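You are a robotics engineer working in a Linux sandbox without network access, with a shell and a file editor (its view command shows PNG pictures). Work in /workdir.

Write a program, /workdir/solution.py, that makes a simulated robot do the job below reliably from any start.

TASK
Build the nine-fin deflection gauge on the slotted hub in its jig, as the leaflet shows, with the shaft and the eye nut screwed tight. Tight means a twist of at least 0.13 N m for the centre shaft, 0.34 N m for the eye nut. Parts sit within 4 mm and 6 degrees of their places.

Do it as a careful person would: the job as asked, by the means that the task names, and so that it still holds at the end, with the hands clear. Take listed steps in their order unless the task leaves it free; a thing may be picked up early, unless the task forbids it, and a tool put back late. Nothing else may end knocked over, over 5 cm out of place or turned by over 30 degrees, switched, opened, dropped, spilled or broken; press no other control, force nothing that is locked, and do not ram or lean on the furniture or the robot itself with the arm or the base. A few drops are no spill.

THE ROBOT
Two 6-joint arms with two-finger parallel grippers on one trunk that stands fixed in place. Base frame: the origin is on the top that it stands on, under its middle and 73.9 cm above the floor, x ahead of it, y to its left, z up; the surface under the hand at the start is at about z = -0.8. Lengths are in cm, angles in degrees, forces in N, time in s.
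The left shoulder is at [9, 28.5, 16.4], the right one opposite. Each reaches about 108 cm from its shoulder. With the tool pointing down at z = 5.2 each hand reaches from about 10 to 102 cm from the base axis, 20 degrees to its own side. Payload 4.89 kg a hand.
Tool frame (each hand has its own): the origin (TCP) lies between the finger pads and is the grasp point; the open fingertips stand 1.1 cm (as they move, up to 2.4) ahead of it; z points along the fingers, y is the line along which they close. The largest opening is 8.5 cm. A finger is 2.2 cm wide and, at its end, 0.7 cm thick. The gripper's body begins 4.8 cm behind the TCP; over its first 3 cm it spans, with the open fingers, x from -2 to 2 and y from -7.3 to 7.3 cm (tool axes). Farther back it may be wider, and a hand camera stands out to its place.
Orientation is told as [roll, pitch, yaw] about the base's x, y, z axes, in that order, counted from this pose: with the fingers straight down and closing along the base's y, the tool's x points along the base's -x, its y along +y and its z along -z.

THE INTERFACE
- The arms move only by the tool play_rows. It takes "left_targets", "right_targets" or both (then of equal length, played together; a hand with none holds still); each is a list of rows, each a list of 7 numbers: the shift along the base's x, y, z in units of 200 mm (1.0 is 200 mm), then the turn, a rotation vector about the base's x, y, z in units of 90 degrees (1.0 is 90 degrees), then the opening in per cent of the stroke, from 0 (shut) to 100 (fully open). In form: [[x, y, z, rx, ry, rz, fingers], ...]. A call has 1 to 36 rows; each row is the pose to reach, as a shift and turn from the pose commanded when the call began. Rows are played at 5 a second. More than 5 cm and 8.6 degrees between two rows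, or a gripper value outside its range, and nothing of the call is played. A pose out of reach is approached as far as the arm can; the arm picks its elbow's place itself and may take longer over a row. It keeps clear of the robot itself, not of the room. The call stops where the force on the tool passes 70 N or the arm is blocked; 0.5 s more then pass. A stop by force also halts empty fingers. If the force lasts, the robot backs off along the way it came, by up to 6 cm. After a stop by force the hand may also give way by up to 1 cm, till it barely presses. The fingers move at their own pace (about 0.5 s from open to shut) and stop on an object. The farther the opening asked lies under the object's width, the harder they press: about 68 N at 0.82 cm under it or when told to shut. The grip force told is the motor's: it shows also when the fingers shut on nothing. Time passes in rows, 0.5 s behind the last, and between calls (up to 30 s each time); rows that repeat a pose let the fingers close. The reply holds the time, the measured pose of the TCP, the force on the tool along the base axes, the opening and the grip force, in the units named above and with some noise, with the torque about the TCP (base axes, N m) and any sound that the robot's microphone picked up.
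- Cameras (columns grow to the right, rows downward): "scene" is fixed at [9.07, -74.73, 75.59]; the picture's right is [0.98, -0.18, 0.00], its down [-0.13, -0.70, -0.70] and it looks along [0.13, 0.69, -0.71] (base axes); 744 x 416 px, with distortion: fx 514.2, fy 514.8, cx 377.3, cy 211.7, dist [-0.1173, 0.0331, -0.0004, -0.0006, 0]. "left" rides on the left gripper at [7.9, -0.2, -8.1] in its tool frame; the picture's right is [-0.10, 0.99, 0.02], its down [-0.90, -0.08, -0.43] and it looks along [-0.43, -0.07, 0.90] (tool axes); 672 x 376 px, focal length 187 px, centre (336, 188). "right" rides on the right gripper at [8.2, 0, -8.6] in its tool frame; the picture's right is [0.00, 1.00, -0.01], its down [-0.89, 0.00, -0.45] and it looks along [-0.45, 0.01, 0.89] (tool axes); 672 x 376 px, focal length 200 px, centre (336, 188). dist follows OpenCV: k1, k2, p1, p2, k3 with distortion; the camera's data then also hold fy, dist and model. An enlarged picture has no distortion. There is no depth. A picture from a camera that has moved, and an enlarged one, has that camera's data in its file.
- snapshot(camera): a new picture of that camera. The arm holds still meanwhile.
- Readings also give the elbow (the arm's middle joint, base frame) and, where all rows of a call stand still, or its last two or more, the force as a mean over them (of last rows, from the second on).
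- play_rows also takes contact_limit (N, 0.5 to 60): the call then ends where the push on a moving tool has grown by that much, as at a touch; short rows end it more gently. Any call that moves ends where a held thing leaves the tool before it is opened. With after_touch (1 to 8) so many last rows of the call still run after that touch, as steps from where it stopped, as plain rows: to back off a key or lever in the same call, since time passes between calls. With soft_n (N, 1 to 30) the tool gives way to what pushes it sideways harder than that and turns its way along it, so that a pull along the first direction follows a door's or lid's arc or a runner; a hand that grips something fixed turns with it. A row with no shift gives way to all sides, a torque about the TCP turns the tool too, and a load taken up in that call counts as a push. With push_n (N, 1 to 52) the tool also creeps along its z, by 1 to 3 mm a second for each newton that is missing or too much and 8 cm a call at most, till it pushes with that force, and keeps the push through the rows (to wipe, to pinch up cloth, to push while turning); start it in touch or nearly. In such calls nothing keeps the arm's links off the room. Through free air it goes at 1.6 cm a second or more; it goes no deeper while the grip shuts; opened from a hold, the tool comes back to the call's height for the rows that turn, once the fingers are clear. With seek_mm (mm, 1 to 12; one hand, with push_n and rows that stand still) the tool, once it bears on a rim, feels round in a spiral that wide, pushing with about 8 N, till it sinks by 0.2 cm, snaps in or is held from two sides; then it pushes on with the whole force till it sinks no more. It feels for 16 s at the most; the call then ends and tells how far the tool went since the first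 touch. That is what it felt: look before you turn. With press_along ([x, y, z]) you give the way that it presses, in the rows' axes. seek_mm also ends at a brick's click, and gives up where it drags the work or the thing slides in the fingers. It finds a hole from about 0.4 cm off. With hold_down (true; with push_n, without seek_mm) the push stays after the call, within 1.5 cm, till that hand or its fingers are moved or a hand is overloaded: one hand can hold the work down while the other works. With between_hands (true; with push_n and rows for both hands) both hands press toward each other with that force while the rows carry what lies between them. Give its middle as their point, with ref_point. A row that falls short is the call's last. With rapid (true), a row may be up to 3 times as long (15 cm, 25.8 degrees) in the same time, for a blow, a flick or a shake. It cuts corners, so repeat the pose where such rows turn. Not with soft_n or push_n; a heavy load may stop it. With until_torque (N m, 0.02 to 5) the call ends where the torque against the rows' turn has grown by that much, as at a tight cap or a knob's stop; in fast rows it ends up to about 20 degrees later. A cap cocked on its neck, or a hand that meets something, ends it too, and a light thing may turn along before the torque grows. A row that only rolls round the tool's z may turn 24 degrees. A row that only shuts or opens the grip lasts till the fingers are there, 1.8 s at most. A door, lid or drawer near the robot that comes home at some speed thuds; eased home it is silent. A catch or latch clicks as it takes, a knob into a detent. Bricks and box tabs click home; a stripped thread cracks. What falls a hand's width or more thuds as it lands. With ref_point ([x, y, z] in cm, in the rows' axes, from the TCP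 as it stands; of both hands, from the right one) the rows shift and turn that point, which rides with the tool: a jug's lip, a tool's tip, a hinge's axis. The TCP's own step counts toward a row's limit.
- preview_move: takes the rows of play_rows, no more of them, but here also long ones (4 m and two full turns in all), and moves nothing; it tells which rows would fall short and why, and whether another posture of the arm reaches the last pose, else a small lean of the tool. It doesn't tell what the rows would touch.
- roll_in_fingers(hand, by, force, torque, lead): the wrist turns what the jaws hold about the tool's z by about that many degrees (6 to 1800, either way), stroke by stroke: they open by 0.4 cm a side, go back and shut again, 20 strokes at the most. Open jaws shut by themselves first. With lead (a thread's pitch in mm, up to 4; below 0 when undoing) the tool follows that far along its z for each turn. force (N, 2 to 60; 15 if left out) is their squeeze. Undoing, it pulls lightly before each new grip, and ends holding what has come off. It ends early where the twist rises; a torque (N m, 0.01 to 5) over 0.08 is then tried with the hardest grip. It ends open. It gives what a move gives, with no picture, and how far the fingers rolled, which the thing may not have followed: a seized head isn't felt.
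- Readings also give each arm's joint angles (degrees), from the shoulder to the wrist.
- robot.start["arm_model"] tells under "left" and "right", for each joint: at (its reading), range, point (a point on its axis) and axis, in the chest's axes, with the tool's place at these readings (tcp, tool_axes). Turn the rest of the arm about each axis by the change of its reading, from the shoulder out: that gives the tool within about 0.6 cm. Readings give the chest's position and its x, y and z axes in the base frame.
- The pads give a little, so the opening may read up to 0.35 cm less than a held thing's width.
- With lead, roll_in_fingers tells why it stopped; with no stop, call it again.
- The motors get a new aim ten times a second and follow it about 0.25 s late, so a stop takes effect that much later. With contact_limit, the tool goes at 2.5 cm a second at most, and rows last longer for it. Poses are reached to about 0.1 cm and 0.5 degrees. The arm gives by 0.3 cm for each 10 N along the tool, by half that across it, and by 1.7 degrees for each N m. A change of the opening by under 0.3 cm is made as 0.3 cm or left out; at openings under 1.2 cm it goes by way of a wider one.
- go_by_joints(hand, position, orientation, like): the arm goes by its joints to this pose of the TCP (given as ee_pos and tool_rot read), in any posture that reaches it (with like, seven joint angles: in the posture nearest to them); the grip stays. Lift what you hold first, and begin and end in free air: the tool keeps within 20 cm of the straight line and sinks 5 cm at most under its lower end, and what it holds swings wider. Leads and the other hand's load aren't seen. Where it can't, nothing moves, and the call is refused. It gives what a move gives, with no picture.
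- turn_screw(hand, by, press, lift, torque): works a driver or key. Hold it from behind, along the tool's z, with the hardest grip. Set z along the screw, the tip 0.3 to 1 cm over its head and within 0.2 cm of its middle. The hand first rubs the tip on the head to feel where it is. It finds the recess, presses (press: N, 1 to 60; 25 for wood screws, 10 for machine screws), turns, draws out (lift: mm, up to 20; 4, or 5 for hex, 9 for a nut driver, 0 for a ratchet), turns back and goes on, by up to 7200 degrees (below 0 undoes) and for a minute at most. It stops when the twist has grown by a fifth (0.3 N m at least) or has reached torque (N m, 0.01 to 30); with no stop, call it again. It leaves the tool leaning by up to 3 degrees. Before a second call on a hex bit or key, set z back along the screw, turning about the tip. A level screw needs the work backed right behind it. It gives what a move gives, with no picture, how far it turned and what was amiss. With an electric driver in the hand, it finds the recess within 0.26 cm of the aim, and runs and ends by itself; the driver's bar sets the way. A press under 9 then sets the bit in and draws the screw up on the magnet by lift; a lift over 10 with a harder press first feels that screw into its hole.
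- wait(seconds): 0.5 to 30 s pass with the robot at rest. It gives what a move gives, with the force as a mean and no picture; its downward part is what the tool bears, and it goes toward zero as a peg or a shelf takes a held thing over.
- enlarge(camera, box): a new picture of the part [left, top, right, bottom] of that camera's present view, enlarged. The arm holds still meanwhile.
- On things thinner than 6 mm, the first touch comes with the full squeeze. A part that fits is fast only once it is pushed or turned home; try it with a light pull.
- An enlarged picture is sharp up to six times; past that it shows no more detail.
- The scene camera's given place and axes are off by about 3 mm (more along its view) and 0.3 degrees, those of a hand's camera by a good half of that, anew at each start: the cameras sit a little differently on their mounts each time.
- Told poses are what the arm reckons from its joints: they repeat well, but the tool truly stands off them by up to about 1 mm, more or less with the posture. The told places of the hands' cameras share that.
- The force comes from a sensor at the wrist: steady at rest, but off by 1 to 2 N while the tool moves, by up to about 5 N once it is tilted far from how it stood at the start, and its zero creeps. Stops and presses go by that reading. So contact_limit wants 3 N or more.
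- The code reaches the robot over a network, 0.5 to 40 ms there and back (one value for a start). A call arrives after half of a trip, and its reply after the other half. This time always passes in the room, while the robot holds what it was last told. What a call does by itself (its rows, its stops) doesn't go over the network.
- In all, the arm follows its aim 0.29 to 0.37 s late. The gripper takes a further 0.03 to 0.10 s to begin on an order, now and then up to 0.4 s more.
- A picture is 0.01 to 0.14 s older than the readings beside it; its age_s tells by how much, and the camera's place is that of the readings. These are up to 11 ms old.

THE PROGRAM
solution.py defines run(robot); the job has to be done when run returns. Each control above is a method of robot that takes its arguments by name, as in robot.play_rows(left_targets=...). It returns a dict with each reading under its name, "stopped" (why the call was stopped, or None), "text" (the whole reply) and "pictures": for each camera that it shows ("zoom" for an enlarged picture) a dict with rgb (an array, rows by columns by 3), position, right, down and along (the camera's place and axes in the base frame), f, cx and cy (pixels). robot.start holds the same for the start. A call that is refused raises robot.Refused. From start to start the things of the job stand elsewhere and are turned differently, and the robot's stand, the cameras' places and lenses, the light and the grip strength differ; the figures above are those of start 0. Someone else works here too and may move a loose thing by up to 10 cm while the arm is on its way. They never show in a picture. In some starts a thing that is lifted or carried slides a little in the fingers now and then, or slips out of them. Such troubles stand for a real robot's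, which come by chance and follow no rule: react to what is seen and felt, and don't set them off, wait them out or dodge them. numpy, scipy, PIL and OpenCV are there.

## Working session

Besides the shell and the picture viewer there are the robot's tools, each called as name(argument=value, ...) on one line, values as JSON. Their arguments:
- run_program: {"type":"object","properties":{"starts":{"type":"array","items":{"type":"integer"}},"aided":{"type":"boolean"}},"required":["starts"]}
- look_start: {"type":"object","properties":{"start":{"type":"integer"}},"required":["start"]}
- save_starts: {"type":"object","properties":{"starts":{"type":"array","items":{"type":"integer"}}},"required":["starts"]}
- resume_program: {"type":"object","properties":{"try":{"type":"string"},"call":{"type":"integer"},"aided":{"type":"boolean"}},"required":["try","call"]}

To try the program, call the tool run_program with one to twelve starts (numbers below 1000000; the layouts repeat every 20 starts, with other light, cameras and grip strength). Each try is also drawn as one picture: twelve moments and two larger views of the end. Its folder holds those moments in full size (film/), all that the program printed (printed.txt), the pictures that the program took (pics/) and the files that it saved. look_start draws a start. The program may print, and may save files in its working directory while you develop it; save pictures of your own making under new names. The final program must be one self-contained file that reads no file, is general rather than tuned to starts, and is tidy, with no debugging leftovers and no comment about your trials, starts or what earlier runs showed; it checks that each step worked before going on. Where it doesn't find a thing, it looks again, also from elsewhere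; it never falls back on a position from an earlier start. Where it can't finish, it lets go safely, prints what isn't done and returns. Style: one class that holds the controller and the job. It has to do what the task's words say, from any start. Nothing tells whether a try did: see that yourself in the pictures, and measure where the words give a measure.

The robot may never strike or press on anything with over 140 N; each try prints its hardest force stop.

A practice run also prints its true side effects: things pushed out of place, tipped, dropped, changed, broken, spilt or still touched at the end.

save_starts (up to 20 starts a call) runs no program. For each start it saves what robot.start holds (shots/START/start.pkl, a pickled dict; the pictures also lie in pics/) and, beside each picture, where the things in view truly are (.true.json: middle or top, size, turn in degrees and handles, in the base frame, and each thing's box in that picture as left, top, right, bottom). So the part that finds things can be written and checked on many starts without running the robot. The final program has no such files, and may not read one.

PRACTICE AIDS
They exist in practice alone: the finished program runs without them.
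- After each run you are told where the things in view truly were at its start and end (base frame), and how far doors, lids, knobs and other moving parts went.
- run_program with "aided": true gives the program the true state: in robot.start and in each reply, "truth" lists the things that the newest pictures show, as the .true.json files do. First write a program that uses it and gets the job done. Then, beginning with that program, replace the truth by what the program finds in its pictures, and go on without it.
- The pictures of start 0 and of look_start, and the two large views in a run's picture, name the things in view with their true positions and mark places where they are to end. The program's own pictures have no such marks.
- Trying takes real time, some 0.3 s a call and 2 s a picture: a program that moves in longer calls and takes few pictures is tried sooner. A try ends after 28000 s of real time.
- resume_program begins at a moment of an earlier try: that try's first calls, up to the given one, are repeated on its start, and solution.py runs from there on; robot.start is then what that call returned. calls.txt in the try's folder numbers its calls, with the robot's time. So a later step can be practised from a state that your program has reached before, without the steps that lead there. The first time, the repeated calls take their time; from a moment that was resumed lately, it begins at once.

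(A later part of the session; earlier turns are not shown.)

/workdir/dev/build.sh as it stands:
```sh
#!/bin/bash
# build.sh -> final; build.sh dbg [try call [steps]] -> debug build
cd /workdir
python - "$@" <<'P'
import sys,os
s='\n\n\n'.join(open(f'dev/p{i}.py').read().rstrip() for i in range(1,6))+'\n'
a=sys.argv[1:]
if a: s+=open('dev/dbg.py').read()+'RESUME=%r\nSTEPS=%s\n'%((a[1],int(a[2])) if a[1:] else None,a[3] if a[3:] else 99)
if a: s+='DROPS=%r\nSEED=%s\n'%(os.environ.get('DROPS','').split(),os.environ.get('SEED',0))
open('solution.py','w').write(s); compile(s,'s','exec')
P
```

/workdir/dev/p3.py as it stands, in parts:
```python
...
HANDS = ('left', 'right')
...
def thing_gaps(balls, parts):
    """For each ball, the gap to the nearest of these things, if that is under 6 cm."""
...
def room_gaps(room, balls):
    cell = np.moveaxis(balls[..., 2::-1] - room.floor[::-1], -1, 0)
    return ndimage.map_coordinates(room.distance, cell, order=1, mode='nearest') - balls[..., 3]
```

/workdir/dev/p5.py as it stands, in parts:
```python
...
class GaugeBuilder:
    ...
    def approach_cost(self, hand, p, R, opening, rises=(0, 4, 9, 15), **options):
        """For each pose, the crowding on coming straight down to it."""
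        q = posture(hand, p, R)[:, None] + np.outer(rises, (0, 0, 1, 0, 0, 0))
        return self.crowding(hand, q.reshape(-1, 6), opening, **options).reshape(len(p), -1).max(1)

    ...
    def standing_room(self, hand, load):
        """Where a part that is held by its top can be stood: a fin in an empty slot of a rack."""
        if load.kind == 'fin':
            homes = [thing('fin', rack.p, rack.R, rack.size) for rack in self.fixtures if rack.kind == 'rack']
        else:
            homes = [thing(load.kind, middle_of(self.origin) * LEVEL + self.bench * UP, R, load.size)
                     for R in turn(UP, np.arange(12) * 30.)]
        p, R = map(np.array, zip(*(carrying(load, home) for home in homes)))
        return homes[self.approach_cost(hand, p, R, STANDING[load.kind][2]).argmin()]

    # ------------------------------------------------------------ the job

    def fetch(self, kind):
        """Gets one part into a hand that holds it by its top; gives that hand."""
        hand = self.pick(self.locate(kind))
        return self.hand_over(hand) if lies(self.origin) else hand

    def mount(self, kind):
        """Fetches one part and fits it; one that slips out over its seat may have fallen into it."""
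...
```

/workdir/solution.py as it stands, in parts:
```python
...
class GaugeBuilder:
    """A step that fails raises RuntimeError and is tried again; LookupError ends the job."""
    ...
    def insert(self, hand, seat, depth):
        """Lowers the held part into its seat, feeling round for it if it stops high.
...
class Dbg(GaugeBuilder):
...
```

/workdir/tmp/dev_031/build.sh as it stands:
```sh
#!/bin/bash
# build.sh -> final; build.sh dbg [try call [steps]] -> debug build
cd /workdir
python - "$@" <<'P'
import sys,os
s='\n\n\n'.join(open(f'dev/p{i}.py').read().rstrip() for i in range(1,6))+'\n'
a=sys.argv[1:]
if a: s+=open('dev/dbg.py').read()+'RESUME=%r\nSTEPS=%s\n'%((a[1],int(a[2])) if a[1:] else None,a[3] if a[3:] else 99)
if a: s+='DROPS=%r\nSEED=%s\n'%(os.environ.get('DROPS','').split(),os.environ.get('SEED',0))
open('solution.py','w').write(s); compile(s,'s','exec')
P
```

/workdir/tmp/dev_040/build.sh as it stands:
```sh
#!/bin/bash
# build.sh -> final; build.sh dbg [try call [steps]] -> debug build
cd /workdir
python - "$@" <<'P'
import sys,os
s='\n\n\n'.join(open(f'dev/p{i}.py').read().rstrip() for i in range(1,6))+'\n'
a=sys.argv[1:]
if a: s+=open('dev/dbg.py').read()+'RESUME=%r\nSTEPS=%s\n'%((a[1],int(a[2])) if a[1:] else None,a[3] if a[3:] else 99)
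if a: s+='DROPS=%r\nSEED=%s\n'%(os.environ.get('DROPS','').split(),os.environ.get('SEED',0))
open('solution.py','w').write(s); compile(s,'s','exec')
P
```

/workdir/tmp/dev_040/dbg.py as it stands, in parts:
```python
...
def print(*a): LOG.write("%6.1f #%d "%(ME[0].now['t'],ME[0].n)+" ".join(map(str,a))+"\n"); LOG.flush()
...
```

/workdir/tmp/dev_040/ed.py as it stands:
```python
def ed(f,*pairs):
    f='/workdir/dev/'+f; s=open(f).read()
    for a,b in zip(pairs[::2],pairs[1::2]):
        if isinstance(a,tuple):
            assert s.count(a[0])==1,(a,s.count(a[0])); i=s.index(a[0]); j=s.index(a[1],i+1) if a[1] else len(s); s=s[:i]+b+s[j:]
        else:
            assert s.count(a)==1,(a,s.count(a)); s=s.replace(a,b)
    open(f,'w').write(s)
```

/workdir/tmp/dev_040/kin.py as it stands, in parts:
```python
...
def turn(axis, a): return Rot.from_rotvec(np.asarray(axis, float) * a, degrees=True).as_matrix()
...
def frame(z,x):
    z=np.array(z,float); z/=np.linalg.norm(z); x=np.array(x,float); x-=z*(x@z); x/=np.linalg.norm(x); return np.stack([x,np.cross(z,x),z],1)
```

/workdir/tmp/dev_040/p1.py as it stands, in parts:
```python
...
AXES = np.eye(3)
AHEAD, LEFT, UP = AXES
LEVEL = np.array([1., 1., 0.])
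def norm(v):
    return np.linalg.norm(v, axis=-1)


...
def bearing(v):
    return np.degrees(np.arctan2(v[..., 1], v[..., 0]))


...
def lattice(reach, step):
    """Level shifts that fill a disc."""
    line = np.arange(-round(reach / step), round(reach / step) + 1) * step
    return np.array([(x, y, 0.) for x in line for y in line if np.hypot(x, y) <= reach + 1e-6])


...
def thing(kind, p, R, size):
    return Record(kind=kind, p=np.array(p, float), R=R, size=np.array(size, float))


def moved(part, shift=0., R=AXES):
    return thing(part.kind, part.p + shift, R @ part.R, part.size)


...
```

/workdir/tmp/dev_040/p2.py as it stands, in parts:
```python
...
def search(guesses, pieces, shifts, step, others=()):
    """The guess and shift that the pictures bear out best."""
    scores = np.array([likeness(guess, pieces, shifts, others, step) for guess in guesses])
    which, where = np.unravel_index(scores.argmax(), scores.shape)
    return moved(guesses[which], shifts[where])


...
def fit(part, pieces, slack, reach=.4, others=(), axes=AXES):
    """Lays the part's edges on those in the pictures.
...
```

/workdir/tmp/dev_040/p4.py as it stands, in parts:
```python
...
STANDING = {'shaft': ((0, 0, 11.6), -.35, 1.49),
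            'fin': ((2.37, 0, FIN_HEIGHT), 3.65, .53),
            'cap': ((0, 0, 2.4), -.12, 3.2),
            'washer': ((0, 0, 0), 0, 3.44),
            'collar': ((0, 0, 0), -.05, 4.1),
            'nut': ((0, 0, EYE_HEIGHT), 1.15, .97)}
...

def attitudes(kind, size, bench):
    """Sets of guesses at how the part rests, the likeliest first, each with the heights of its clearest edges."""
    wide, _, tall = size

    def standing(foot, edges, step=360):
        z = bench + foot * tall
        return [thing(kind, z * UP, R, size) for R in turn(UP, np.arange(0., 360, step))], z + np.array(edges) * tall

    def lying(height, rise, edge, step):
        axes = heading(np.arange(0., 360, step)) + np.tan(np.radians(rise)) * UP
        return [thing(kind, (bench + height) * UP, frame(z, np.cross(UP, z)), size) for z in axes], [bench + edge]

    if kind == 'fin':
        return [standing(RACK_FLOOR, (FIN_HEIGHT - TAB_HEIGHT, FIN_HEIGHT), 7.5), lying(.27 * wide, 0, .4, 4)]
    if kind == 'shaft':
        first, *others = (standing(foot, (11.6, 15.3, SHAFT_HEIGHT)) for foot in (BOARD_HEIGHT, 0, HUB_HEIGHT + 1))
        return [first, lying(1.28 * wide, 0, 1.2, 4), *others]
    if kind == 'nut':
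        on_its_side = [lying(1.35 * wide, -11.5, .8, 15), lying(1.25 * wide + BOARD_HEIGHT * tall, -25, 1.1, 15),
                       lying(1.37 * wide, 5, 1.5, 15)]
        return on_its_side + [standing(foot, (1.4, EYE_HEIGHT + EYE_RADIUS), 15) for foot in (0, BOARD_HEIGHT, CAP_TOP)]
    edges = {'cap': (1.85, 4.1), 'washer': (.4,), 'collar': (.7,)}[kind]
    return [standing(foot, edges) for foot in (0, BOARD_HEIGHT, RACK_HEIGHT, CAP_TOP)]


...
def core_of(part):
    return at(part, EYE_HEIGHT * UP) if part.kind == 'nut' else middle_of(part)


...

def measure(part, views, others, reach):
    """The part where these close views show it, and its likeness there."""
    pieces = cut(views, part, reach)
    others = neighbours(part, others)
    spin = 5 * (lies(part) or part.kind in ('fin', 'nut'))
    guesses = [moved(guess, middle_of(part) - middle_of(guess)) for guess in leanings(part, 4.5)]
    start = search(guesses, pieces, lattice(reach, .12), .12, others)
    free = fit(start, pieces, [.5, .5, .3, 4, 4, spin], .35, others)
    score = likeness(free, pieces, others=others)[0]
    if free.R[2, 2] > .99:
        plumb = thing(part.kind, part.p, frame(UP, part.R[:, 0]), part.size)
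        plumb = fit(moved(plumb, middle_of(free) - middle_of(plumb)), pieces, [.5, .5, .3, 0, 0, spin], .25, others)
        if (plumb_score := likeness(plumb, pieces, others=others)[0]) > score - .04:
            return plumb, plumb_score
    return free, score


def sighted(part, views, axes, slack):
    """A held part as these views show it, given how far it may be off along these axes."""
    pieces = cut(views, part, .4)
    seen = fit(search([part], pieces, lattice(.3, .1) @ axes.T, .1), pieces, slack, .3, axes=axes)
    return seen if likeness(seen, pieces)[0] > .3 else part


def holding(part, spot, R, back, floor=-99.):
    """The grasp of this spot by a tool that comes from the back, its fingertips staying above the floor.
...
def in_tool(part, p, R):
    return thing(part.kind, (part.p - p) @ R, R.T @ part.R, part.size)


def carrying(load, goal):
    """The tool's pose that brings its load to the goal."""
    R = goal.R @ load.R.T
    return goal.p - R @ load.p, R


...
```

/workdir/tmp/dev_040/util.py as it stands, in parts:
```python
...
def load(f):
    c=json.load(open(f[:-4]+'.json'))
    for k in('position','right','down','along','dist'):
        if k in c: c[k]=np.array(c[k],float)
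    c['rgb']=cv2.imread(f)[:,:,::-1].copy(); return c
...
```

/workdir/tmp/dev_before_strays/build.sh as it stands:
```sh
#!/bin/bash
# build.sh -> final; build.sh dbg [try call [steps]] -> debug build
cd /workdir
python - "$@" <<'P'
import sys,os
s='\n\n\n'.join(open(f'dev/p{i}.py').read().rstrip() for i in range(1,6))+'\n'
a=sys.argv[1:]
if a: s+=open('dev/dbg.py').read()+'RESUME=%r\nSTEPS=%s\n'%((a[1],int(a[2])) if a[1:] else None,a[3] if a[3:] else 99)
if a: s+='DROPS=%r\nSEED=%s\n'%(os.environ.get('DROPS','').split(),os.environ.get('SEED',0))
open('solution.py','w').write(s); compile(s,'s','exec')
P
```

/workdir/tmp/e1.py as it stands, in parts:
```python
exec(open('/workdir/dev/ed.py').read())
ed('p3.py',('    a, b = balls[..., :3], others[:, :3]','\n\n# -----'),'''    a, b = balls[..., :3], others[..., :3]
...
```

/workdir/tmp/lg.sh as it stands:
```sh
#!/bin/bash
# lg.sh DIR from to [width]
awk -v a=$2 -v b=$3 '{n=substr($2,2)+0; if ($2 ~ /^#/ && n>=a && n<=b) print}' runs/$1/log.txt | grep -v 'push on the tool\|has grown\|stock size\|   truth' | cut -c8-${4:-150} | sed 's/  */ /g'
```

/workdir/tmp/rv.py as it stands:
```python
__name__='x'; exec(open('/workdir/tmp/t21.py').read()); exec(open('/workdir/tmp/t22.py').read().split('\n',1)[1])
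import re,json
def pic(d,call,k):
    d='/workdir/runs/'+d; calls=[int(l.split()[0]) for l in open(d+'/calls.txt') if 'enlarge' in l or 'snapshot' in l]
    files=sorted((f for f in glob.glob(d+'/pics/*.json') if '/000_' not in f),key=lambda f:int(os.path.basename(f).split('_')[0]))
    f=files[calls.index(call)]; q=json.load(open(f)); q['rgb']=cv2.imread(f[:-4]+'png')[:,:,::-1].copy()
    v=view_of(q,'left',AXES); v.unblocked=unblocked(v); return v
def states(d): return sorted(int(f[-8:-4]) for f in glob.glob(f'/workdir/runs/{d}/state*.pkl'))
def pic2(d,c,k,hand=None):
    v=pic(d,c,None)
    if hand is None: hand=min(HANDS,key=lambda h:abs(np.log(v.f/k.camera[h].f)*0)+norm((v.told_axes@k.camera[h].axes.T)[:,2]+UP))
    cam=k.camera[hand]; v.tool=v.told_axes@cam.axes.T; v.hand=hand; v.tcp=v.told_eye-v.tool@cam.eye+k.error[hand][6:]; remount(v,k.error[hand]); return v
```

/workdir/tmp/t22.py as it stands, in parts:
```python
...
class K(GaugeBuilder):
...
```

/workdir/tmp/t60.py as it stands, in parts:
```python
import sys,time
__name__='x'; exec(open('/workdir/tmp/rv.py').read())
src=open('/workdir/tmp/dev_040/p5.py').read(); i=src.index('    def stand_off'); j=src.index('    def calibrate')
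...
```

```bash
cd /workdir; cat > tmp/e2.py <<'E'
exec(open('/workdir/dev/ed.py').read())
ed('p4.py','def attitudes(kind','''def swivels(part, axis, most):
    """The part and, as a nut's round eye doesn't tell where its base is, that nut swung about its eye."""
    angles = np.arange(-most, most + .1, 4) if part.kind == 'nut' else np.zeros(1)
    return [moved(part, (R - AXES) @ (part.p - core_of(part)), R) for R in turn(axis, angles)]


def attitudes(kind''',
'''    start = search(guesses, pieces, lattice(reach, .12), .12, others)
''','''    start = search(guesses, pieces, lattice(reach, .12), .12, others)
    start = search(swivels(start, UP, 180), pieces, lattice(0, 1), .12, others)
''',
'''    seen = fit(search([part], pieces, lattice(.3, .1) @ axes.T, .1), pieces, slack, .3, axes=axes)
''','''    start = search(swivels(part, part.R[:, 1], 16), pieces, lattice(.3, .1) @ axes.T, .1)
    seen = fit(start, pieces, slack, .3, axes=axes)
''')
E
python tmp/e2.py; cat dev/t.py | head -30; grep -h "sight \|measure .* nut" runs/040_*/log.txt runs/032_*/log.txt 2>/dev/null| cut -c8-90 | awk '{print $2,$3}' | tr '\n' ' '; ls runs/032_start420 | head -5; ls -d runs/028* runs/031* | wc -l
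```

```text
import sys,os,time; sys.path.insert(0,'/workdir/dev')
from data import *
for _f in ('p1','p2','p3','p4','p5'):
    if os.path.exists(f'/workdir/dev/{_f}.py'): exec(compile(open(f'/workdir/dev/{_f}.py').read(),f'/workdir/dev/{_f}.py','exec'))
np.set_printoptions(precision=3,suppress=True,linewidth=170)
def V(n,kinds,hand=None,err=None,run='012'):
    out=[]
    for q in views(n,kinds,run):
        if hand and q['hand']!=hand: continue
        v=view_of(q,q['hand'],q['R']); v.truth=q['truth']; v.tcp=q['tcp']; v.w=q['w']; v.tag=q['tag'][0]
        if err is not None: remount(v,np.r_[err[q['hand']],0,0,0])
        v.blind=np.concatenate([arm_balls(v.hand,posture(v.hand,v.tcp,v.tool)[None],v.w)[0][0],arm_balls(OTHER[v.hand],posture(OTHER[v.hand],np.array([34,36.*INWARD[v.hand],40]),downward(0.))[None],8.5)[0][0],STAND]); v.blind=v.blind[norm(v.blind[:,:3]-v.eye)>v.blind[:,3]+1]
        v.unblocked=unblocked(v); out.append(v)
    return out
def facts(n,run='012'):
    T=truth(n,run); g=lambda s:[t for t in T if t['name']==s]
    S=g('nose cap')[0]['size'][0]/11.16; K=g('centre shaft')[0]['size'][2]/16.8
    return g,np.array([S,S,K]),g('red collar')[0]['foot_top_z'][0]
def overlay(parts,v,size=420,others=(),dots=True):
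    k=size/max(v.rgb.shape[:2]); im=cv2.resize(v.rgb,None,fx=k,fy=k,interpolation=cv2.INTER_CUBIC)
    im=np.clip(im*min(2.2,210/np.percentile(im,98)),0,255).astype(np.uint8)
    for part in parts if dots else ():
        P,T,A=seen_edges(part,v,others)
        for u in (project(v,P)+.5)*k-.5: cv2.circle(im,(int(round(u[0]*16)),int(round(u[1]*16))),10,(0,255,0),-1,cv2.LINE_AA,4)
    return im
NAMES={'cap':'nose cap','shaft':'centre shaft','washer':'brass washer','collar':'red collar','nut':'eye nut','fin':'gauge fin'}
def true_thing(k,t,size):
    c=np.array(t['centre'])
    if k=='nut':
        a=np.radians(t['tilt']); ax=heading(t['yaw']-90.)*np.sin(a)+UP*np.cos(a); R=frame(ax,np.cross(UP,ax)); return thing(k,c-ax*3*size[2],R,size)
measure 0.77 measure 0.76 sight 0.52 sight 0.51 measure 0.65 measure 0.63 sight 0.46 sight 0.49 measure 0.61 measure 0.53 sight 0.22 sight 0.26 measure 0.00 measure 0.00 measure 0.00 measure 0.00 measure 0.00 measure 0.27 measure 0.24 measure 0.18 measure 0.61 measure 0.61 sight 0.53 sight 0.51 measure 0.71 measure 0.72 sight 0.54 sight 0.46 measure 0.66 measure 0.64 sight 0.51 sight 0.45 measure 0.58 measure 0.57 sight 0.47 sight 0.49 sight 0.67 sight 0.65 measure 0.75 measure 0.71 sight 0.53 sight 0.49 measure 0.77 measure 0.77 sight 0.64 sight 0.61 measure 0.57 measure 0.53 sight 0.39 sight 0.53 measure 0.65 measure 0.65 sight 0.53 sight 0.57 measure 0.79 measure 0.78 sight 0.59 sight 0.59 measure 0.71 measure 0.70 sight 0.65 sight 0.67 measure 0.69 measure 0.66 sight 0.54 sight 0.50 measure 0.58 measure 0.62 sight 0.55 sight 0.50 measure 0.71 measure 0.68 sight 0.58 sight 0.56 measure 0.68 measure 0.64 sight 0.48 sight 0.35 measure 0.72 measure 0.74 sight 0.55 sight 0.51 sight 0.45 sight 0.53 measure 0.50 measure 0.48 sight 0.39 sight 0.39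 measure 0.75 measure 0.72 sight 0.59 sight 0.58 calls.txt
film
film.png
log.txt
o0097_m_shaft.jpg
21
```

```bash
cd /workdir; cat > tmp/t61.py <<'E'
import sys,time
__name__='x'; exec(open('/workdir/tmp/rv.py').read())
src=open('/workdir/tmp/dev_040/p4.py').read(); i=src.index('def measure'); j=src.index('def sighted')
exec(src[i:j].replace('def measure','def old_measure'))
ims=[]
for d in sorted(glob.glob('/workdir/runs/040_*')+glob.glob('/workdir/runs/032_*')+glob.glob('/workdir/runs/028_*')):
    d=os.path.basename(d)
    try: L=open(f'/workdir/runs/{d}/log.txt').read()
    except: continue
    m=re.search(r'#(\d+) MOUNT nut.*?plan (left|right).*?#(\d+) +measure',L,re.S)
    if not m or not os.path.isdir(f'/workdir/runs/{d}/pics') or not glob.glob(f'/workdir/runs/{d}/pics/*.png'): continue
    a,hand,b=int(m[1]),m[2],int(m[3]); k=K(d,a)
    parts=[p for p in k.loose if p.kind=='nut']
    if not parts: continue
    part=parts[0]; calls=[int(l.split()[0]) for l in open(f'/workdir/runs/{d}/calls.txt') if 'enlarge' in l]
    vs=[pic2(d,c,k,hand) for c in calls if a<c<=b][-2:]; others=k.built+[p for p in k.loose if p is not part]
    o,so=old_measure(part,vs,others,1.2); t=time.time(); n,sn=measure(part,vs,others,1.2); t=time.time()-t
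    w,sw=measure(swivels(part,UP,180)[20],vs,others,1.2)
    print(d,'prior %.0f old %.2f %.1f new %.2f %.1f  tilt %.1f shift %.2f | from wrong %.2f %.1f  %.1fs'%(bearing(part.R[:,2]),so,bearing(o.R[:,2]),sn,bearing(n.R[:,2]),np.degrees(np.arccos(n.R[2,2])),norm(core_of(o)-core_of(n)),sw,bearing(w.R[:,2]),t))
E
export OMP_NUM_THREADS=1; python tmp/t61.py
```

```text
028_start400 prior -76 old 0.78 -75.8 new 0.78 -75.8  tilt 100.7 shift 0.00 | from wrong 0.78 -75.8  0.5s
028_start401 prior -121 old 0.77 -121.1 new 0.77 -121.1  tilt 102.8 shift 0.00 | from wrong 0.77 -121.1  0.5s
028_start402 prior -118 old 0.71 -118.1 new 0.71 -118.1  tilt 101.2 shift 0.00 | from wrong 0.69 -118.9  0.4s
028_start403 prior 87 old 0.74 87.7 new 0.74 87.7  tilt 102.3 shift 0.00 | from wrong 0.74 87.7  0.8s
028_start404 prior 108 old 0.62 108.2 new 0.62 108.2  tilt 102.8 shift 0.00 | from wrong 0.62 108.2  0.7s
028_start405 prior -174 old 0.75 -172.0 new 0.75 -172.0  tilt 104.4 shift 0.00 | from wrong 0.75 -172.4  0.5s
028_start406 prior -93 old 0.74 -93.0 new 0.74 -93.0  tilt 114.0 shift 0.00 | from wrong 0.74 -92.9  0.5s
028_start407 prior -18 old 0.73 -18.6 new 0.73 -18.6  tilt 100.8 shift 0.00 | from wrong 0.59 -30.2  0.5s
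028_start408 prior -33 old 0.69 -34.0 new 0.69 -34.0  tilt 101.0 shift 0.00 | from wrong 0.69 -34.0  0.8s
028_start409 prior -57 old 0.72 -58.4 new 0.72 -58.4  tilt 101.2 shift 0.00 | from wrong 0.72 -58.4  0.7s
032_start420 prior -75 old 0.65 -76.4 new 0.65 -76.4  tilt 102.0 shift 0.00 | from wrong 0.65 -76.4  0.5s
032_start421 prior -120 old 0.78 -120.9 new 0.78 -120.9  tilt 103.0 shift 0.00 | from wrong 0.79 -121.0  0.5s
032_start422 prior -123 old 0.72 -122.9 new 0.72 -122.9  tilt 103.8 shift 0.00 | from wrong 0.72 -122.9  0.5s
032_start423 prior 87 old 0.69 87.7 new 0.69 87.7  tilt 103.3 shift 0.00 | from wrong 0.65 86.0  0.9s
032_start424 prior 118 old 0.58 113.3 new 0.64 108.3  tilt 102.4 shift 0.02 | from wrong 0.64 108.3  0.6s
032_start425 prior -174 old 0.70 -173.3 new 0.70 -173.3  tilt 104.9 shift 0.00 | from wrong 0.70 -173.3  0.5s
032_start426 prior -92 old 0.68 -93.1 new 0.68 -93.1  tilt 113.9 shift 0.00 | from wrong 0.68 -93.1  0.5s
032_start427 prior -19 old 0.72 -18.4 new 0.72 -18.4  tilt 101.1 shift 0.00 | from wrong 0.73 -18.5  0.5s
032_start428 prior -48 old 0.49 -49.3 new 0.67 -32.6  tilt 100.5 shift 0.07 | from wrong 0.68 -32.2  0.8s
032_start429 prior -57 old 0.75 -58.8 new 0.75 -58.8  tilt 100.6 shift 0.00 | from wrong 0.75 -58.8  0.7s
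040_start105 prior -173 old 0.77 -172.2 new 0.77 -172.2  tilt 103.2 shift 0.00 | from wrong 0.76 -172.8  0.5s
040_start430 prior -122 old 0.65 -121.5 new 0.65 -121.5  tilt 103.8 shift 0.00 | from wrong 0.65 -121.5  0.5s
040_start431 prior -135 old 0.61 -134.7 new 0.73 -123.0  tilt 97.9 shift 0.02 | from wrong 0.73 -123.0  0.4s
040_start432 prior 118 old 0.10 117.4 new 0.19 -84.5  tilt 99.1 shift 0.23 | from wrong 0.17 -84.8  0.4s
040_start433 prior -75 old 0.61 -75.2 new 0.61 -75.2  tilt 102.3 shift 0.00 | from wrong 0.62 -75.1  0.5s
040_start434 prior -69 old 0.71 -67.9 new 0.71 -67.9  tilt 119.2 shift 0.00 | from wrong 0.67 -67.3  0.5s
040_start435 prior -31 old 0.66 -31.5 new 0.66 -31.5  tilt 103.7 shift 0.00 | from wrong 0.64 -32.1  1.2s
040_start436 prior 71 old 0.59 71.0 new 0.59 71.0  tilt 102.2 shift 0.00 | from wrong 0.58 71.0  0.4s
040_start437 prior 164 old 0.74 162.6 new 0.74 162.6  tilt 101.9 shift 0.00 | from wrong 0.74 162.7  0.4s
040_start438 prior -128 old 0.76 -128.0 new 0.76 -128.0  tilt 103.3 shift 0.00 | from wrong 0.78 -128.0  0.7s
040_start439 prior -134 old 0.56 -132.2 new 0.64 -124.0  tilt 103.4 shift 0.08 | from wrong 0.63 -124.0  0.7s
```

```bash
cd /workdir; cat > tmp/e3.py <<'E'
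exec(open('/workdir/dev/ed.py').read())
ed('p4.py','pieces, lattice(0, 1), .12, others)','pieces, lattice(.24, .12), .12, others)')
ed('p5.py',('        """Where a part that is held by its top can be stood','    # ------------------------------------------------------------ the job'),
'''        """Where a part that is held by its top can be stood: on the bare bench or, a fin, in an empty slot."""
        if load.kind == 'fin':
            homes = [thing('fin', rack.p, rack.R, rack.size) for rack in self.fixtures if rack.kind == 'rack']
        else:
            places = self.built[0].p * LEVEL + self.bench * UP + lattice(24, 4)
            balls = np.c_[places + UP, np.zeros(len(places))]
            free = np.minimum(thing_gaps(balls, self.built + self.loose + self.fixtures), room_gaps(self.room, balls))
            homes = [thing(load.kind, place, R, load.size) for place in places[free > free.max() - 1]
                     for R in turn(UP, np.arange(6) * 60.)]
        p, R = map(np.array, zip(*(carrying(load, home) for home in homes)))
        cost = self.approach_cost(hand, p, R, STANDING[load.kind][2]) + norm(p - self.origin.p) / 500
        return homes[cost.argmin()]

''')
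E
python tmp/e3.py; export OMP_NUM_THREADS=1; python tmp/t61.py | awk '{d=$9-$18; if (d>1.2||d<-1.2) print}'
cat > tmp/t62.py <<'E'
__name__='x'; exec(open('/workdir/tmp/rv.py').read())
import time
for d in sorted(glob.glob('/workdir/runs/040_*')+glob.glob('/workdir/runs/032_*')):
    d=os.path.basename(d); L=open(f'/workdir/runs/{d}/log.txt').read(); a=int(re.search(r'#(\d+) MOUNT nut',L)[1]); k=K(d,a)
    nut=[p for p in k.loose if p.kind=='nut']
    if not nut: continue
    k.origin=nut[0]; k.loose=[]; up=thing('nut',(0,0,0),AXES,k.size); w=holding(up,STANDING['nut'],frame(-UP,AHEAD),UP); load=in_tool(up,w.p,w.R); s=''
    for hand in HANDS:
        t=time.time(); h=k.standing_room(hand,load); p,R=carrying(load,h); s+=' %s %s %.2f %.1fs'%(hand,h.p[:2].round(),k.approach_cost(hand,p[None],R[None],1)[0],time.time()-t)
    print(d,k.origin.p[:2].round(),k.built[0].p[:2].round(),s)
E
python tmp/t62.py
```

```text
032_start420 [12.  2.] [26. 16.]  left [14.  4.] 0.00 0.4s right [14.  4.] 0.00 0.3s
032_start421 [ 34. -38.] [36. -0.]  left [ 24. -20.] 0.00 0.3s right [ 24. -20.] 0.00 0.3s
032_start422 [ 35. -19.] [30. 10.]  left [46. -2.] 0.00 0.2s right [46. -2.] 0.00 0.3s
032_start423 [ 33. -14.] [41. -3.]  left [ 29. -11.] 0.00 0.3s right [ 29. -11.] 0.00 0.3s
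032_start424 [ 41. -20.] [39. -3.]  left [ 39. -27.] 0.00 0.4s right [ 39. -19.] 0.00 0.3s
032_start425 [ 16. -18.] [28. -7.]  left [ 20. -19.] 0.00 0.3s right [ 16. -19.] 0.00 0.3s
032_start426 [ 27. -24.] [34.  6.]  left [14. -6.] 0.00 0.2s right [14. -6.] 0.00 0.2s
032_start427 [ 31. -40.] [30. -4.]  left [ 14. -12.] 0.00 0.3s right [ 22. -24.] 0.00 0.3s
032_start428 [42.  5.] [33.  9.]  left [49. 13.] 0.00 0.3s right [37. 25.] 0.00 0.2s
032_start429 [37.  1.] [26.  7.]  left [18. -5.] 0.00 0.2s right [22. -9.] 0.00 0.2s
040_start105 [ 16. -18.] [29. -7.]  left [ 21. -19.] 0.01 0.4s right [ 17. -19.] 0.00 0.3s
040_start430 [ 27. -13.] [40. -3.]  left [ 28. -15.] 0.00 0.3s right [ 28. -15.] 0.00 0.3s
040_start431 [ 40. -43.] [42. -1.]  left [ 26. -17.] 0.00 0.3s right [ 46. -17.] 0.00 0.3s
040_start432 [  2. -27.] [30. -6.]  left [ 22. -26.] 0.00 0.3s right [ 22. -22.] 0.00 0.3s
040_start433 [ 27. -29.] [28.  2.]  left [16. -6.] 0.00 0.3s right [16. -6.] 0.00 0.3s
040_start434 [ 20. -23.] [34.  8.]  left [ 34. -16.] 0.00 0.2s right [ 34. -16.] 0.00 0.2s
040_start435 [21. -5.] [31. -3.]  left [ 19. -11.] 0.00 0.3s right [ 19. -11.] 0.00 0.2s
040_start436 [ 12. -15.] [35. -4.]  left [ 15. -12.] 0.00 0.3s right [ 15. -12.] 0.00 0.3s
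040_start437 [ 38. -45.] [42. -6.]  left [ 26. -18.] 0.00 0.3s right [ 26. -18.] 0.00 0.3s
040_start438 [52. -5.] [38.  1.]  left [54.  1.] 0.00 0.3s right [50.  5.] 0.00 0.3s
040_start439 [51. -5.] [37.  1.]  left [53.  5.] 0.00 0.3s right [ 29. -11.] 0.00 0.3s
```

```bash
cd /workdir; dev/build.sh dbg 040_start431 429; cat >> solution.py <<'E'
_sw=swivels
def swivels(part,axis,most): return [part] if ME[0].n<60 else _sw(part,axis,most)
E
```

```text
(no output)
```

resume_program(try="040_start431", call=429)

```text
start 431: the program ran to its end; ended at 1216 s after 142 calls; force stops 0; side effects: none; picture: runs/041_start431/film.png
truly, at the start (base frame, cm): gauge fin middle [42.4, 29.8, 7.8], turned -145.0 degrees; gauge fin middle [44.8, 26.4, 7.8], turned -145.0 degrees; gauge fin middle [47.2, 23.0, 7.8], turned -145.0 degrees; gauge fin middle [49.6, 19.5, 7.8], turned -145.0 degrees; gauge fin middle [52.0, 16.1, 7.8], turned -145.0 degrees; gauge fin middle [54.4, -15.6, 7.8], turned 173.0 degrees; gauge fin middle [53.9, -19.7, 7.8], turned 173.0 degrees; gauge fin middle [53.4, -23.9, 7.8], turned 173.0 degrees; gauge fin middle [52.9, -28.0, 7.8], turned 173.0 degrees; nose cap middle [27.1, 0.4, 1.8], turned -5.0 degrees; brass washer middle [45.5, -17.0, 0.0], turned -71.0 degrees; red collar middle [26.5, -14.9, 0.2], turned -172.0 degrees; centre shaft middle [35.8, -16.9, 9.5], turned 50.0 degrees; eye nut middle [37.6, -44.9, 0.8], turned -33.0 degrees; fin holder middle [55.1, -22.0, 1.1], turned -97.0 degrees; slotted hub middle [41.9, -0.7, 4.6], turned -82.0 degrees
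truly, at the end (base frame, cm): gauge fin middle [37.2, -1.1, 11.5], turned -174.0 degrees; gauge fin middle [38.0, 2.0, 11.5], turned 146.0 degrees; gauge fin middle [40.6, 3.8, 11.5], turned 106.0 degrees; gauge fin middle [43.8, 3.6, 11.5], turned 66.0 degrees; gauge fin middle [46.0, 1.4, 11.5], turned 26.0 degrees; gauge fin middle [44.6, -4.5, 11.5], turned -54.0 degrees; gauge fin middle [46.4, -1.7, 11.5], turned -14.0 degrees; gauge fin middle [41.5, -5.2, 11.5], turned -94.0 degrees; gauge fin middle [38.7, -4.0, 11.5], turned -134.0 degrees; nose cap middle [41.8, -0.7, 19.2], turned 20.0 degrees; red collar middle [41.9, -0.6, 22.2], turned 172.0 degrees; centre shaft middle [41.9, -0.6, 15.5], turned -173.0 degrees; eye nut middle [41.9, -0.6, 25.7], turned -40.0 degrees
truly, parts that move: alcohol spray trigger turns from 0 (shut) to 20 (open) degrees: -0 at the start, -0 to -0 on the way, -0 at the end
```

```bash
cd /workdir; tmp/lg.sh 041_start431 0 200 130 | grep -v twist | head -50
```

```text
(no output)
```

```bash
cd /workdir; ls runs/041_start431 | head -40; cat runs/041_start431/printed.txt | head; head -60 runs/041_start431/log.txt | cut -c1-140
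```

```text
calls.txt
film
film.png
log.txt
o0434_m_nut.jpg
o0436_m_nut.jpg
o0450_sight_nut.jpg
o0452_sight_nut.jpg
o0460_realign_cap.jpg
o0475_sits_nut.jpg
o0568_sits_nut.jpg
pics
printed.txt
solution.py
state0429.pkl
 960.3 #429 MOUNT nut 14 cpu 1
 960.3 #429   plan right cost 0.14 [ -31.   28.    2.   -0.    0. -104.] cam -1.0
 972.3 #434   measure 0.71 nut at [ 37.64 -44.72   0.85] tilt 99.5 yaw -123
 972.3 #434   plan right cost 0.13 [-31.  28.   2.  -0.   0. -92.] cam -1.0
 976.9 #436   measure 0.70 nut at [ 37.64 -44.72   0.85] tilt 102.5 yaw -123
 986.1 #442   lower short -0.11 push [-0.3  0.   0.7]
 988.5 #444   shut 4.53 of 4.45 [0.5, -0.1, 0.9] 44.0
 992.4 #447   meeting [ 53.92  34.48  30.75 -51.84   8.75   7.06]
1001.1 #450   sight 0.50 nut at [23.75 11.55 29.58] tilt 50.1 yaw 65
1004.9 #452   sight 0.52 nut at [23.75 11.58 29.58] tilt 49.9 yaw 65
1010.1 #455   shut 1.00 of 0.95 [-1.0, 2.4, 1.3] 44.5
1021.3 #460   realign 0.60 cap at [41.79 -0.7  19.01] tilt 0.0 yaw 27
1021.3 #460    moved [-0.06 -0.   -0.  ] q [-36.  54.  33.   0.   0.  82.] held nut at [41.82 -0.62 31.52] tilt 0.3 yaw -134
1029.9 #465   lower short 0.33 push [ 1.3 -0.3 -1.6]
1033.0 #468   lower short 0.33 push [ 0.2 -0.2  1.6]
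1046.1 #475   sits 0.60 nut at [41.74 -0.71 26.07] tilt 0.0 yaw 167
1046.1 #475    sits True [-0.05 -0.01  0.13]
1059.6 #480   shut 1.05 of 0.95 [0.0, 2.0, -0.2] 43.1
1074.6 #488   shut 1.00 of 0.95 [1.9, -0.5, -0.4] 43.5
1092.1 #497   shut 1.00 of 0.95 [0.6, 1.5, -0.2] 44.1
1110.4 #506   shut 1.05 of 0.95 [2.4, -0.2, -0.2] 44.4
1128.9 #515   shut 1.05 of 0.95 [1.8, -0.6, -0.3] 44.0
1147.3 #524   shut 1.05 of 0.95 [0.4, 0.9, -0.4] 43.9
1165.2 #533   shut 1.05 of 0.95 [0.0, 1.5, -0.1] 44.0
1183.5 #542   shut 1.05 of 0.95 [-0.1, 1.2, -0.1] 43.5
1188.5 #545    > play_rows ['stopped in row 13 (left hand): the torque grew by the amount asked; the commanded pose is now the measured one'
1190.3 #547   twist 0.09 spin 5 z 27.46 [0.0, 2.1, -0.8]
1192.2 #549   twist 0.14 spin 3 z 27.46 [-0.4, 2.3, 0.0]
1194.0 #551   twist 0.15 spin 2 z 27.46 [0.9, 3.6, -0.3]
1195.9 #553   twist 0.36 spin 1 z 27.46 [0.2, 3.1, 0.3]
1197.7 #555   twist 0.38 spin -1 z 27.46 [-0.4, 2.1, -0.1]
1199.6 #557   twist 0.44 spin -2 z 27.46 [0.9, 4.0, -0.3]
1201.5 #559   twist 0.5 spin -4 z 27.46 [0.4, 3.7, -0.2]
1203.3 #561   twist 0.52 spin -5 z 27.46 [0.2, 2.1, 0.0]
1215.5 #568   sits 0.64 nut at [41.79 -0.64 25.56] tilt 0.3 yaw 138
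1215.5 #568    sits True [0.   0.06 0.22]
1215.5 #568 END cpu 6
```

```bash
cd /workdir; dev/build.sh dbg 040_start431 429; cat >> solution.py <<'E'
_sw=swivels
def swivels(part,axis,most): return [part] if ME[0].n<480 else _sw(part,axis,most)
E
```

```text
(no output)
```

resume_program(try="040_start431", call=429)

```text
start 431: the program ran to its end; ended at 1229 s after 156 calls; force stops 0; side effects: none; picture: runs/042_start431/film.png
truly, at the start (base frame, cm): gauge fin middle [42.4, 29.8, 7.8], turned -145.0 degrees; gauge fin middle [44.8, 26.4, 7.8], turned -145.0 degrees; gauge fin middle [47.2, 23.0, 7.8], turned -145.0 degrees; gauge fin middle [49.6, 19.5, 7.8], turned -145.0 degrees; gauge fin middle [52.0, 16.1, 7.8], turned -145.0 degrees; gauge fin middle [54.4, -15.6, 7.8], turned 173.0 degrees; gauge fin middle [53.9, -19.7, 7.8], turned 173.0 degrees; gauge fin middle [53.4, -23.9, 7.8], turned 173.0 degrees; gauge fin middle [52.9, -28.0, 7.8], turned 173.0 degrees; nose cap middle [27.1, 0.4, 1.8], turned -5.0 degrees; brass washer middle [45.5, -17.0, 0.0], turned -71.0 degrees; red collar middle [26.5, -14.9, 0.2], turned -172.0 degrees; centre shaft middle [35.8, -16.9, 9.5], turned 50.0 degrees; eye nut middle [37.6, -44.9, 0.8], turned -33.0 degrees; fin holder middle [55.1, -22.0, 1.1], turned -97.0 degrees; slotted hub middle [41.9, -0.7, 4.6], turned -82.0 degrees
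truly, at the end (base frame, cm): gauge fin middle [37.2, -1.1, 11.5], turned -174.0 degrees; gauge fin middle [38.0, 1.9, 11.5], turned 146.0 degrees; gauge fin middle [40.6, 3.7, 11.5], turned 106.0 degrees; gauge fin middle [43.8, 3.6, 11.5], turned 66.0 degrees; gauge fin middle [46.0, 1.4, 11.5], turned 26.0 degrees; gauge fin middle [44.6, -4.5, 11.5], turned -55.0 degrees; gauge fin middle [46.4, -1.8, 11.5], turned -14.0 degrees; gauge fin middle [41.5, -5.2, 11.5], turned -94.0 degrees; gauge fin middle [38.7, -4.0, 11.5], turned -134.0 degrees; nose cap middle [41.8, -0.7, 19.2], turned 20.0 degrees; red collar middle [41.9, -0.6, 22.2], turned 172.0 degrees; centre shaft middle [41.9, -0.7, 15.5], turned -173.0 degrees; eye nut middle [41.9, -0.7, 25.7], turned -99.0 degrees; slotted hub middle [41.9, -0.7, 4.6], turned -84.0 degrees
truly, parts that move: alcohol spray trigger turns from 0 (shut) to 20 (open) degrees: -0 at the start, -0 to -0 on the way, -0 at the end
```

```bash
cd /workdir; tmp/lg.sh 042_start431 0 2000 130 | grep -v 'twist\|lower short 1\.' | head -50
```

```text
#429 MOUNT nut 14 cpu 1
#429 plan right cost 0.14 [ -31. 28. 2. -0. 0. -104.] cam -1.0
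#434 measure 0.55 nut at [ 37.78 -44.84 0.65] tilt 99.8 yaw -134
#434 plan right cost 0.14 [ -31. 29. 2. -0. 0. -103.] cam -1.0
#436 measure 0.54 nut at [ 37.72 -44.81 0.76] tilt 102.1 yaw -135
#442 lower short -0.07 push [0.3 0. 0.9]
#444 shut 4.65 of 4.45 [0.3, -0.3, 0.7] 43.6
#447 meeting [ 53.96 34.51 30.81 -51.49 8.68 7. ]
#450 sight 0.25 nut at [23.75 11.48 29.55] tilt 48.6 yaw 63
#452 sight 0.40 nut at [24.15 11.28 29.68] tilt 49.7 yaw 66
#455 shut 1.05 of 0.95 [-1.3, 2.9, 1.4] 44.0
#460 realign 0.61 cap at [41.79 -0.69 19.01] tilt 0.0 yaw 27
#460 moved [-0.06 0.02 -0. ] q [-36. 54. 33. 0. 0. 83.] held nut at [41.85 -0.67 31.53] tilt 0.2 yaw -133
#465 lower short 0.64 push [-0.7 -2.4 1.3]
#475 lower short 0.65 push [-0.6 -1.9 1.1]
#478 lower short 0.63 push [0.2 0. 1. ]
#485 sits 0.59 nut at [41.75 -0.7 26.12] tilt 0.1 yaw 168
#485 sits True [-0.03 -0.02 0.19]
#490 shut 1.05 of 0.95 [-1.2, -0.1, 0.3] 44.3
#498 shut 1.05 of 0.95 [2.3, -0.6, -0.1] 43.6
#507 shut 1.00 of 0.95 [1.1, -0.9, 0.4] 43.9
#516 shut 1.00 of 0.95 [0.1, 1.1, 0.0] 43.7
#525 shut 1.00 of 0.95 [-1.5, 1.3, -0.7] 43.8
#534 shut 1.00 of 0.95 [-1.6, 2.3, 0.3] 44.1
#543 shut 1.00 of 0.95 [-1.1, 1.8, 0.6] 43.8
#552 shut 1.00 of 0.95 [-0.2, 1.6, -0.2] 43.9
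#555 > play_rows ['stopped in row 19 (left hand): the torque grew by the amount asked; the commanded pose is now the mea
#582 sits 0.59 nut at [41.81 -0.63 25.59] tilt 0.5 yaw 81
#582 sits True [0.02 0.05 0.26]
#582 END cpu 4
```

```bash
cd /workdir; dev/build.sh dbg 040_start431 429; cat >> solution.py <<'E'
_sw=swivels
def swivels(part,axis,most): return [part] if ME[0].n<460 else _sw(part,axis,most)
def _ins(s,*a):
    if s.n<470: raise RuntimeError('forced')
    return GaugeBuilder.insert(s,*a)
Dbg.insert=_ins
_si=sighted
def sighted(part,*a): return part if ME[0].n<460 else _si(part,*a)
E
```

```text
(no output)
```

resume_program(try="040_start431", call=429)

```text
start 431: the program ran to its end; ended at 1271 s after 175 calls; force stops 0; side effects: none; picture: runs/043_start431/film.png
truly, at the start (base frame, cm): gauge fin middle [42.4, 29.8, 7.8], turned -145.0 degrees; gauge fin middle [44.8, 26.4, 7.8], turned -145.0 degrees; gauge fin middle [47.2, 23.0, 7.8], turned -145.0 degrees; gauge fin middle [49.6, 19.5, 7.8], turned -145.0 degrees; gauge fin middle [52.0, 16.1, 7.8], turned -145.0 degrees; gauge fin middle [54.4, -15.6, 7.8], turned 173.0 degrees; gauge fin middle [53.9, -19.7, 7.8], turned 173.0 degrees; gauge fin middle [53.4, -23.9, 7.8], turned 173.0 degrees; gauge fin middle [52.9, -28.0, 7.8], turned 173.0 degrees; nose cap middle [27.1, 0.4, 1.8], turned -5.0 degrees; brass washer middle [45.5, -17.0, 0.0], turned -71.0 degrees; red collar middle [26.5, -14.9, 0.2], turned -172.0 degrees; centre shaft middle [35.8, -16.9, 9.5], turned 50.0 degrees; eye nut middle [37.6, -44.9, 0.8], turned -33.0 degrees; fin holder middle [55.1, -22.0, 1.1], turned -97.0 degrees; slotted hub middle [41.9, -0.7, 4.6], turned -82.0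 degrees
truly, at the end (base frame, cm): gauge fin middle [37.2, -1.1, 11.5], turned -174.0 degrees; gauge fin middle [38.0, 1.9, 11.5], turned 146.0 degrees; gauge fin middle [40.6, 3.7, 11.5], turned 106.0 degrees; gauge fin middle [43.8, 3.6, 11.5], turned 66.0 degrees; gauge fin middle [46.1, 1.3, 11.5], turned 26.0 degrees; gauge fin middle [44.6, -4.5, 11.5], turned -54.0 degrees; gauge fin middle [46.4, -1.8, 11.5], turned -14.0 degrees; gauge fin middle [41.5, -5.3, 11.5], turned -94.0 degrees; gauge fin middle [38.7, -4.0, 11.5], turned -134.0 degrees; nose cap middle [41.9, -0.7, 19.2], turned 20.0 degrees; red collar middle [41.9, -0.7, 22.2], turned 173.0 degrees; centre shaft middle [41.9, -0.7, 15.5], turned -173.0 degrees; eye nut middle [41.9, -0.7, 25.7], turned 39.0 degrees; slotted hub middle [41.9, -0.7, 4.6], turned -84.0 degrees
truly, parts that move: alcohol spray trigger turns from 0 (shut) to 20 (open) degrees: -0 at the start, -0 to -0 on the way, -0 at the end
```

```bash
cd /workdir; tmp/lg.sh 043_start431 0 2000 130 | grep -v 'twist\|lower short 1\.' | head -50
```

```text
#429 MOUNT nut 14 cpu 1
#429 plan right cost 0.14 [ -31. 28. 2. -0. 0. -104.] cam -1.0
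#434 measure 0.54 nut at [ 37.79 -44.85 0.65] tilt 99.6 yaw -134
#434 plan right cost 0.14 [ -31. 29. 2. -0. 0. -103.] cam -1.0
#436 measure 0.54 nut at [ 37.74 -44.79 0.77] tilt 101.5 yaw -135
#442 lower short -0.09 push [-0.2 0.1 0.6]
#444 shut 4.65 of 4.45 [0.2, 0.4, 0.7] 43.4
#447 meeting [ 53.86 34.65 30.83 -51.2 8.72 6.79]
#455 shut 1.00 of 0.95 [-1.5, 3.2, 1.7] 43.9
#460 realign 0.62 cap at [41.79 -0.69 19.01] tilt 0.0 yaw 27
#460 moved [-0.05 0.01 -0. ] q [-36. 54. 33. -1. -0. 82.] held nut at [41.87 -0.59 31.49] tilt 0.3 yaw -134
#460 eye nut: forced
#466 lower short 0.25 push [0.6 0. 0.9]
#468 MOUNT nut 14 cpu 3
#468 plan right cost 0.19 [ 27. 29. 5. 0. 0. -27.] cam 1.0
#471 measure 0.63 nut at [ 26.51 -16.89 2.92] tilt 0.0 yaw -178
#471 plan right cost 0.09 [ 26. 30. 5. 0. 0. -25.] cam 1.0
#473 measure 0.67 nut at [ 26.48 -16.86 2.79] tilt 0.0 yaw -178
#476 shut 1.00 of 0.95 [-0.1, 0.3, 1.6] 43.8
#479 realign 0.67 cap at [41.75 -0.72 19.01] tilt 0.0 yaw 27
#479 moved [-0.04 -0.03 -0. ] q [35. 53. 33. 0. 0. 92.] held nut at [41.84 -0.7 31.49] tilt 0.5 yaw -53
#484 lower short 0.90 push [-0.1 0.3 0.6]
#494 lower short 0.36 push [2.3 1.3 1.6]
#497 lower short 0.33 push [2.3 1.2 1.2]
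#505 sits 0.62 nut at [41.87 -0.7 26.25] tilt 0.5 yaw -114
#505 sits True [0.11 0.02 0.32]
#510 shut 1.05 of 0.95 [2.2, -1.2, 1.8] 44.4
#518 shut 1.05 of 0.95 [-0.2, -0.3, 1.5] 43.8
#527 shut 1.05 of 0.95 [0.2, -0.3, 1.2] 43.5
#536 shut 1.00 of 0.95 [-0.1, -0.4, 1.1] 43.8
#545 shut 1.05 of 0.95 [-0.7, -0.9, 1.2] 43.6
#554 shut 1.05 of 0.95 [0.3, 0.1, 1.1] 44.7
#563 shut 1.00 of 0.95 [0.2, 0.4, 0.9] 44.1
#572 shut 1.00 of 0.95 [1.2, 1.3, 1.2] 43.6
#575 > play_rows ['stopped in row 11 (right hand): the torque grew by the amount asked; the commanded pose is now the me
#601 sits 0.63 nut at [41.84 -0.75 25.69] tilt 0.2 yaw -141
#601 sits True [ 0.09 -0.03 0.35]
#601 END cpu 6
```

```bash
cd /workdir; dev/build.sh dbg; df -h /workdir | tail -1; du -sh runs
```

```text
/dev/vda        252G   14G   68G  17% /
12G	runs
```

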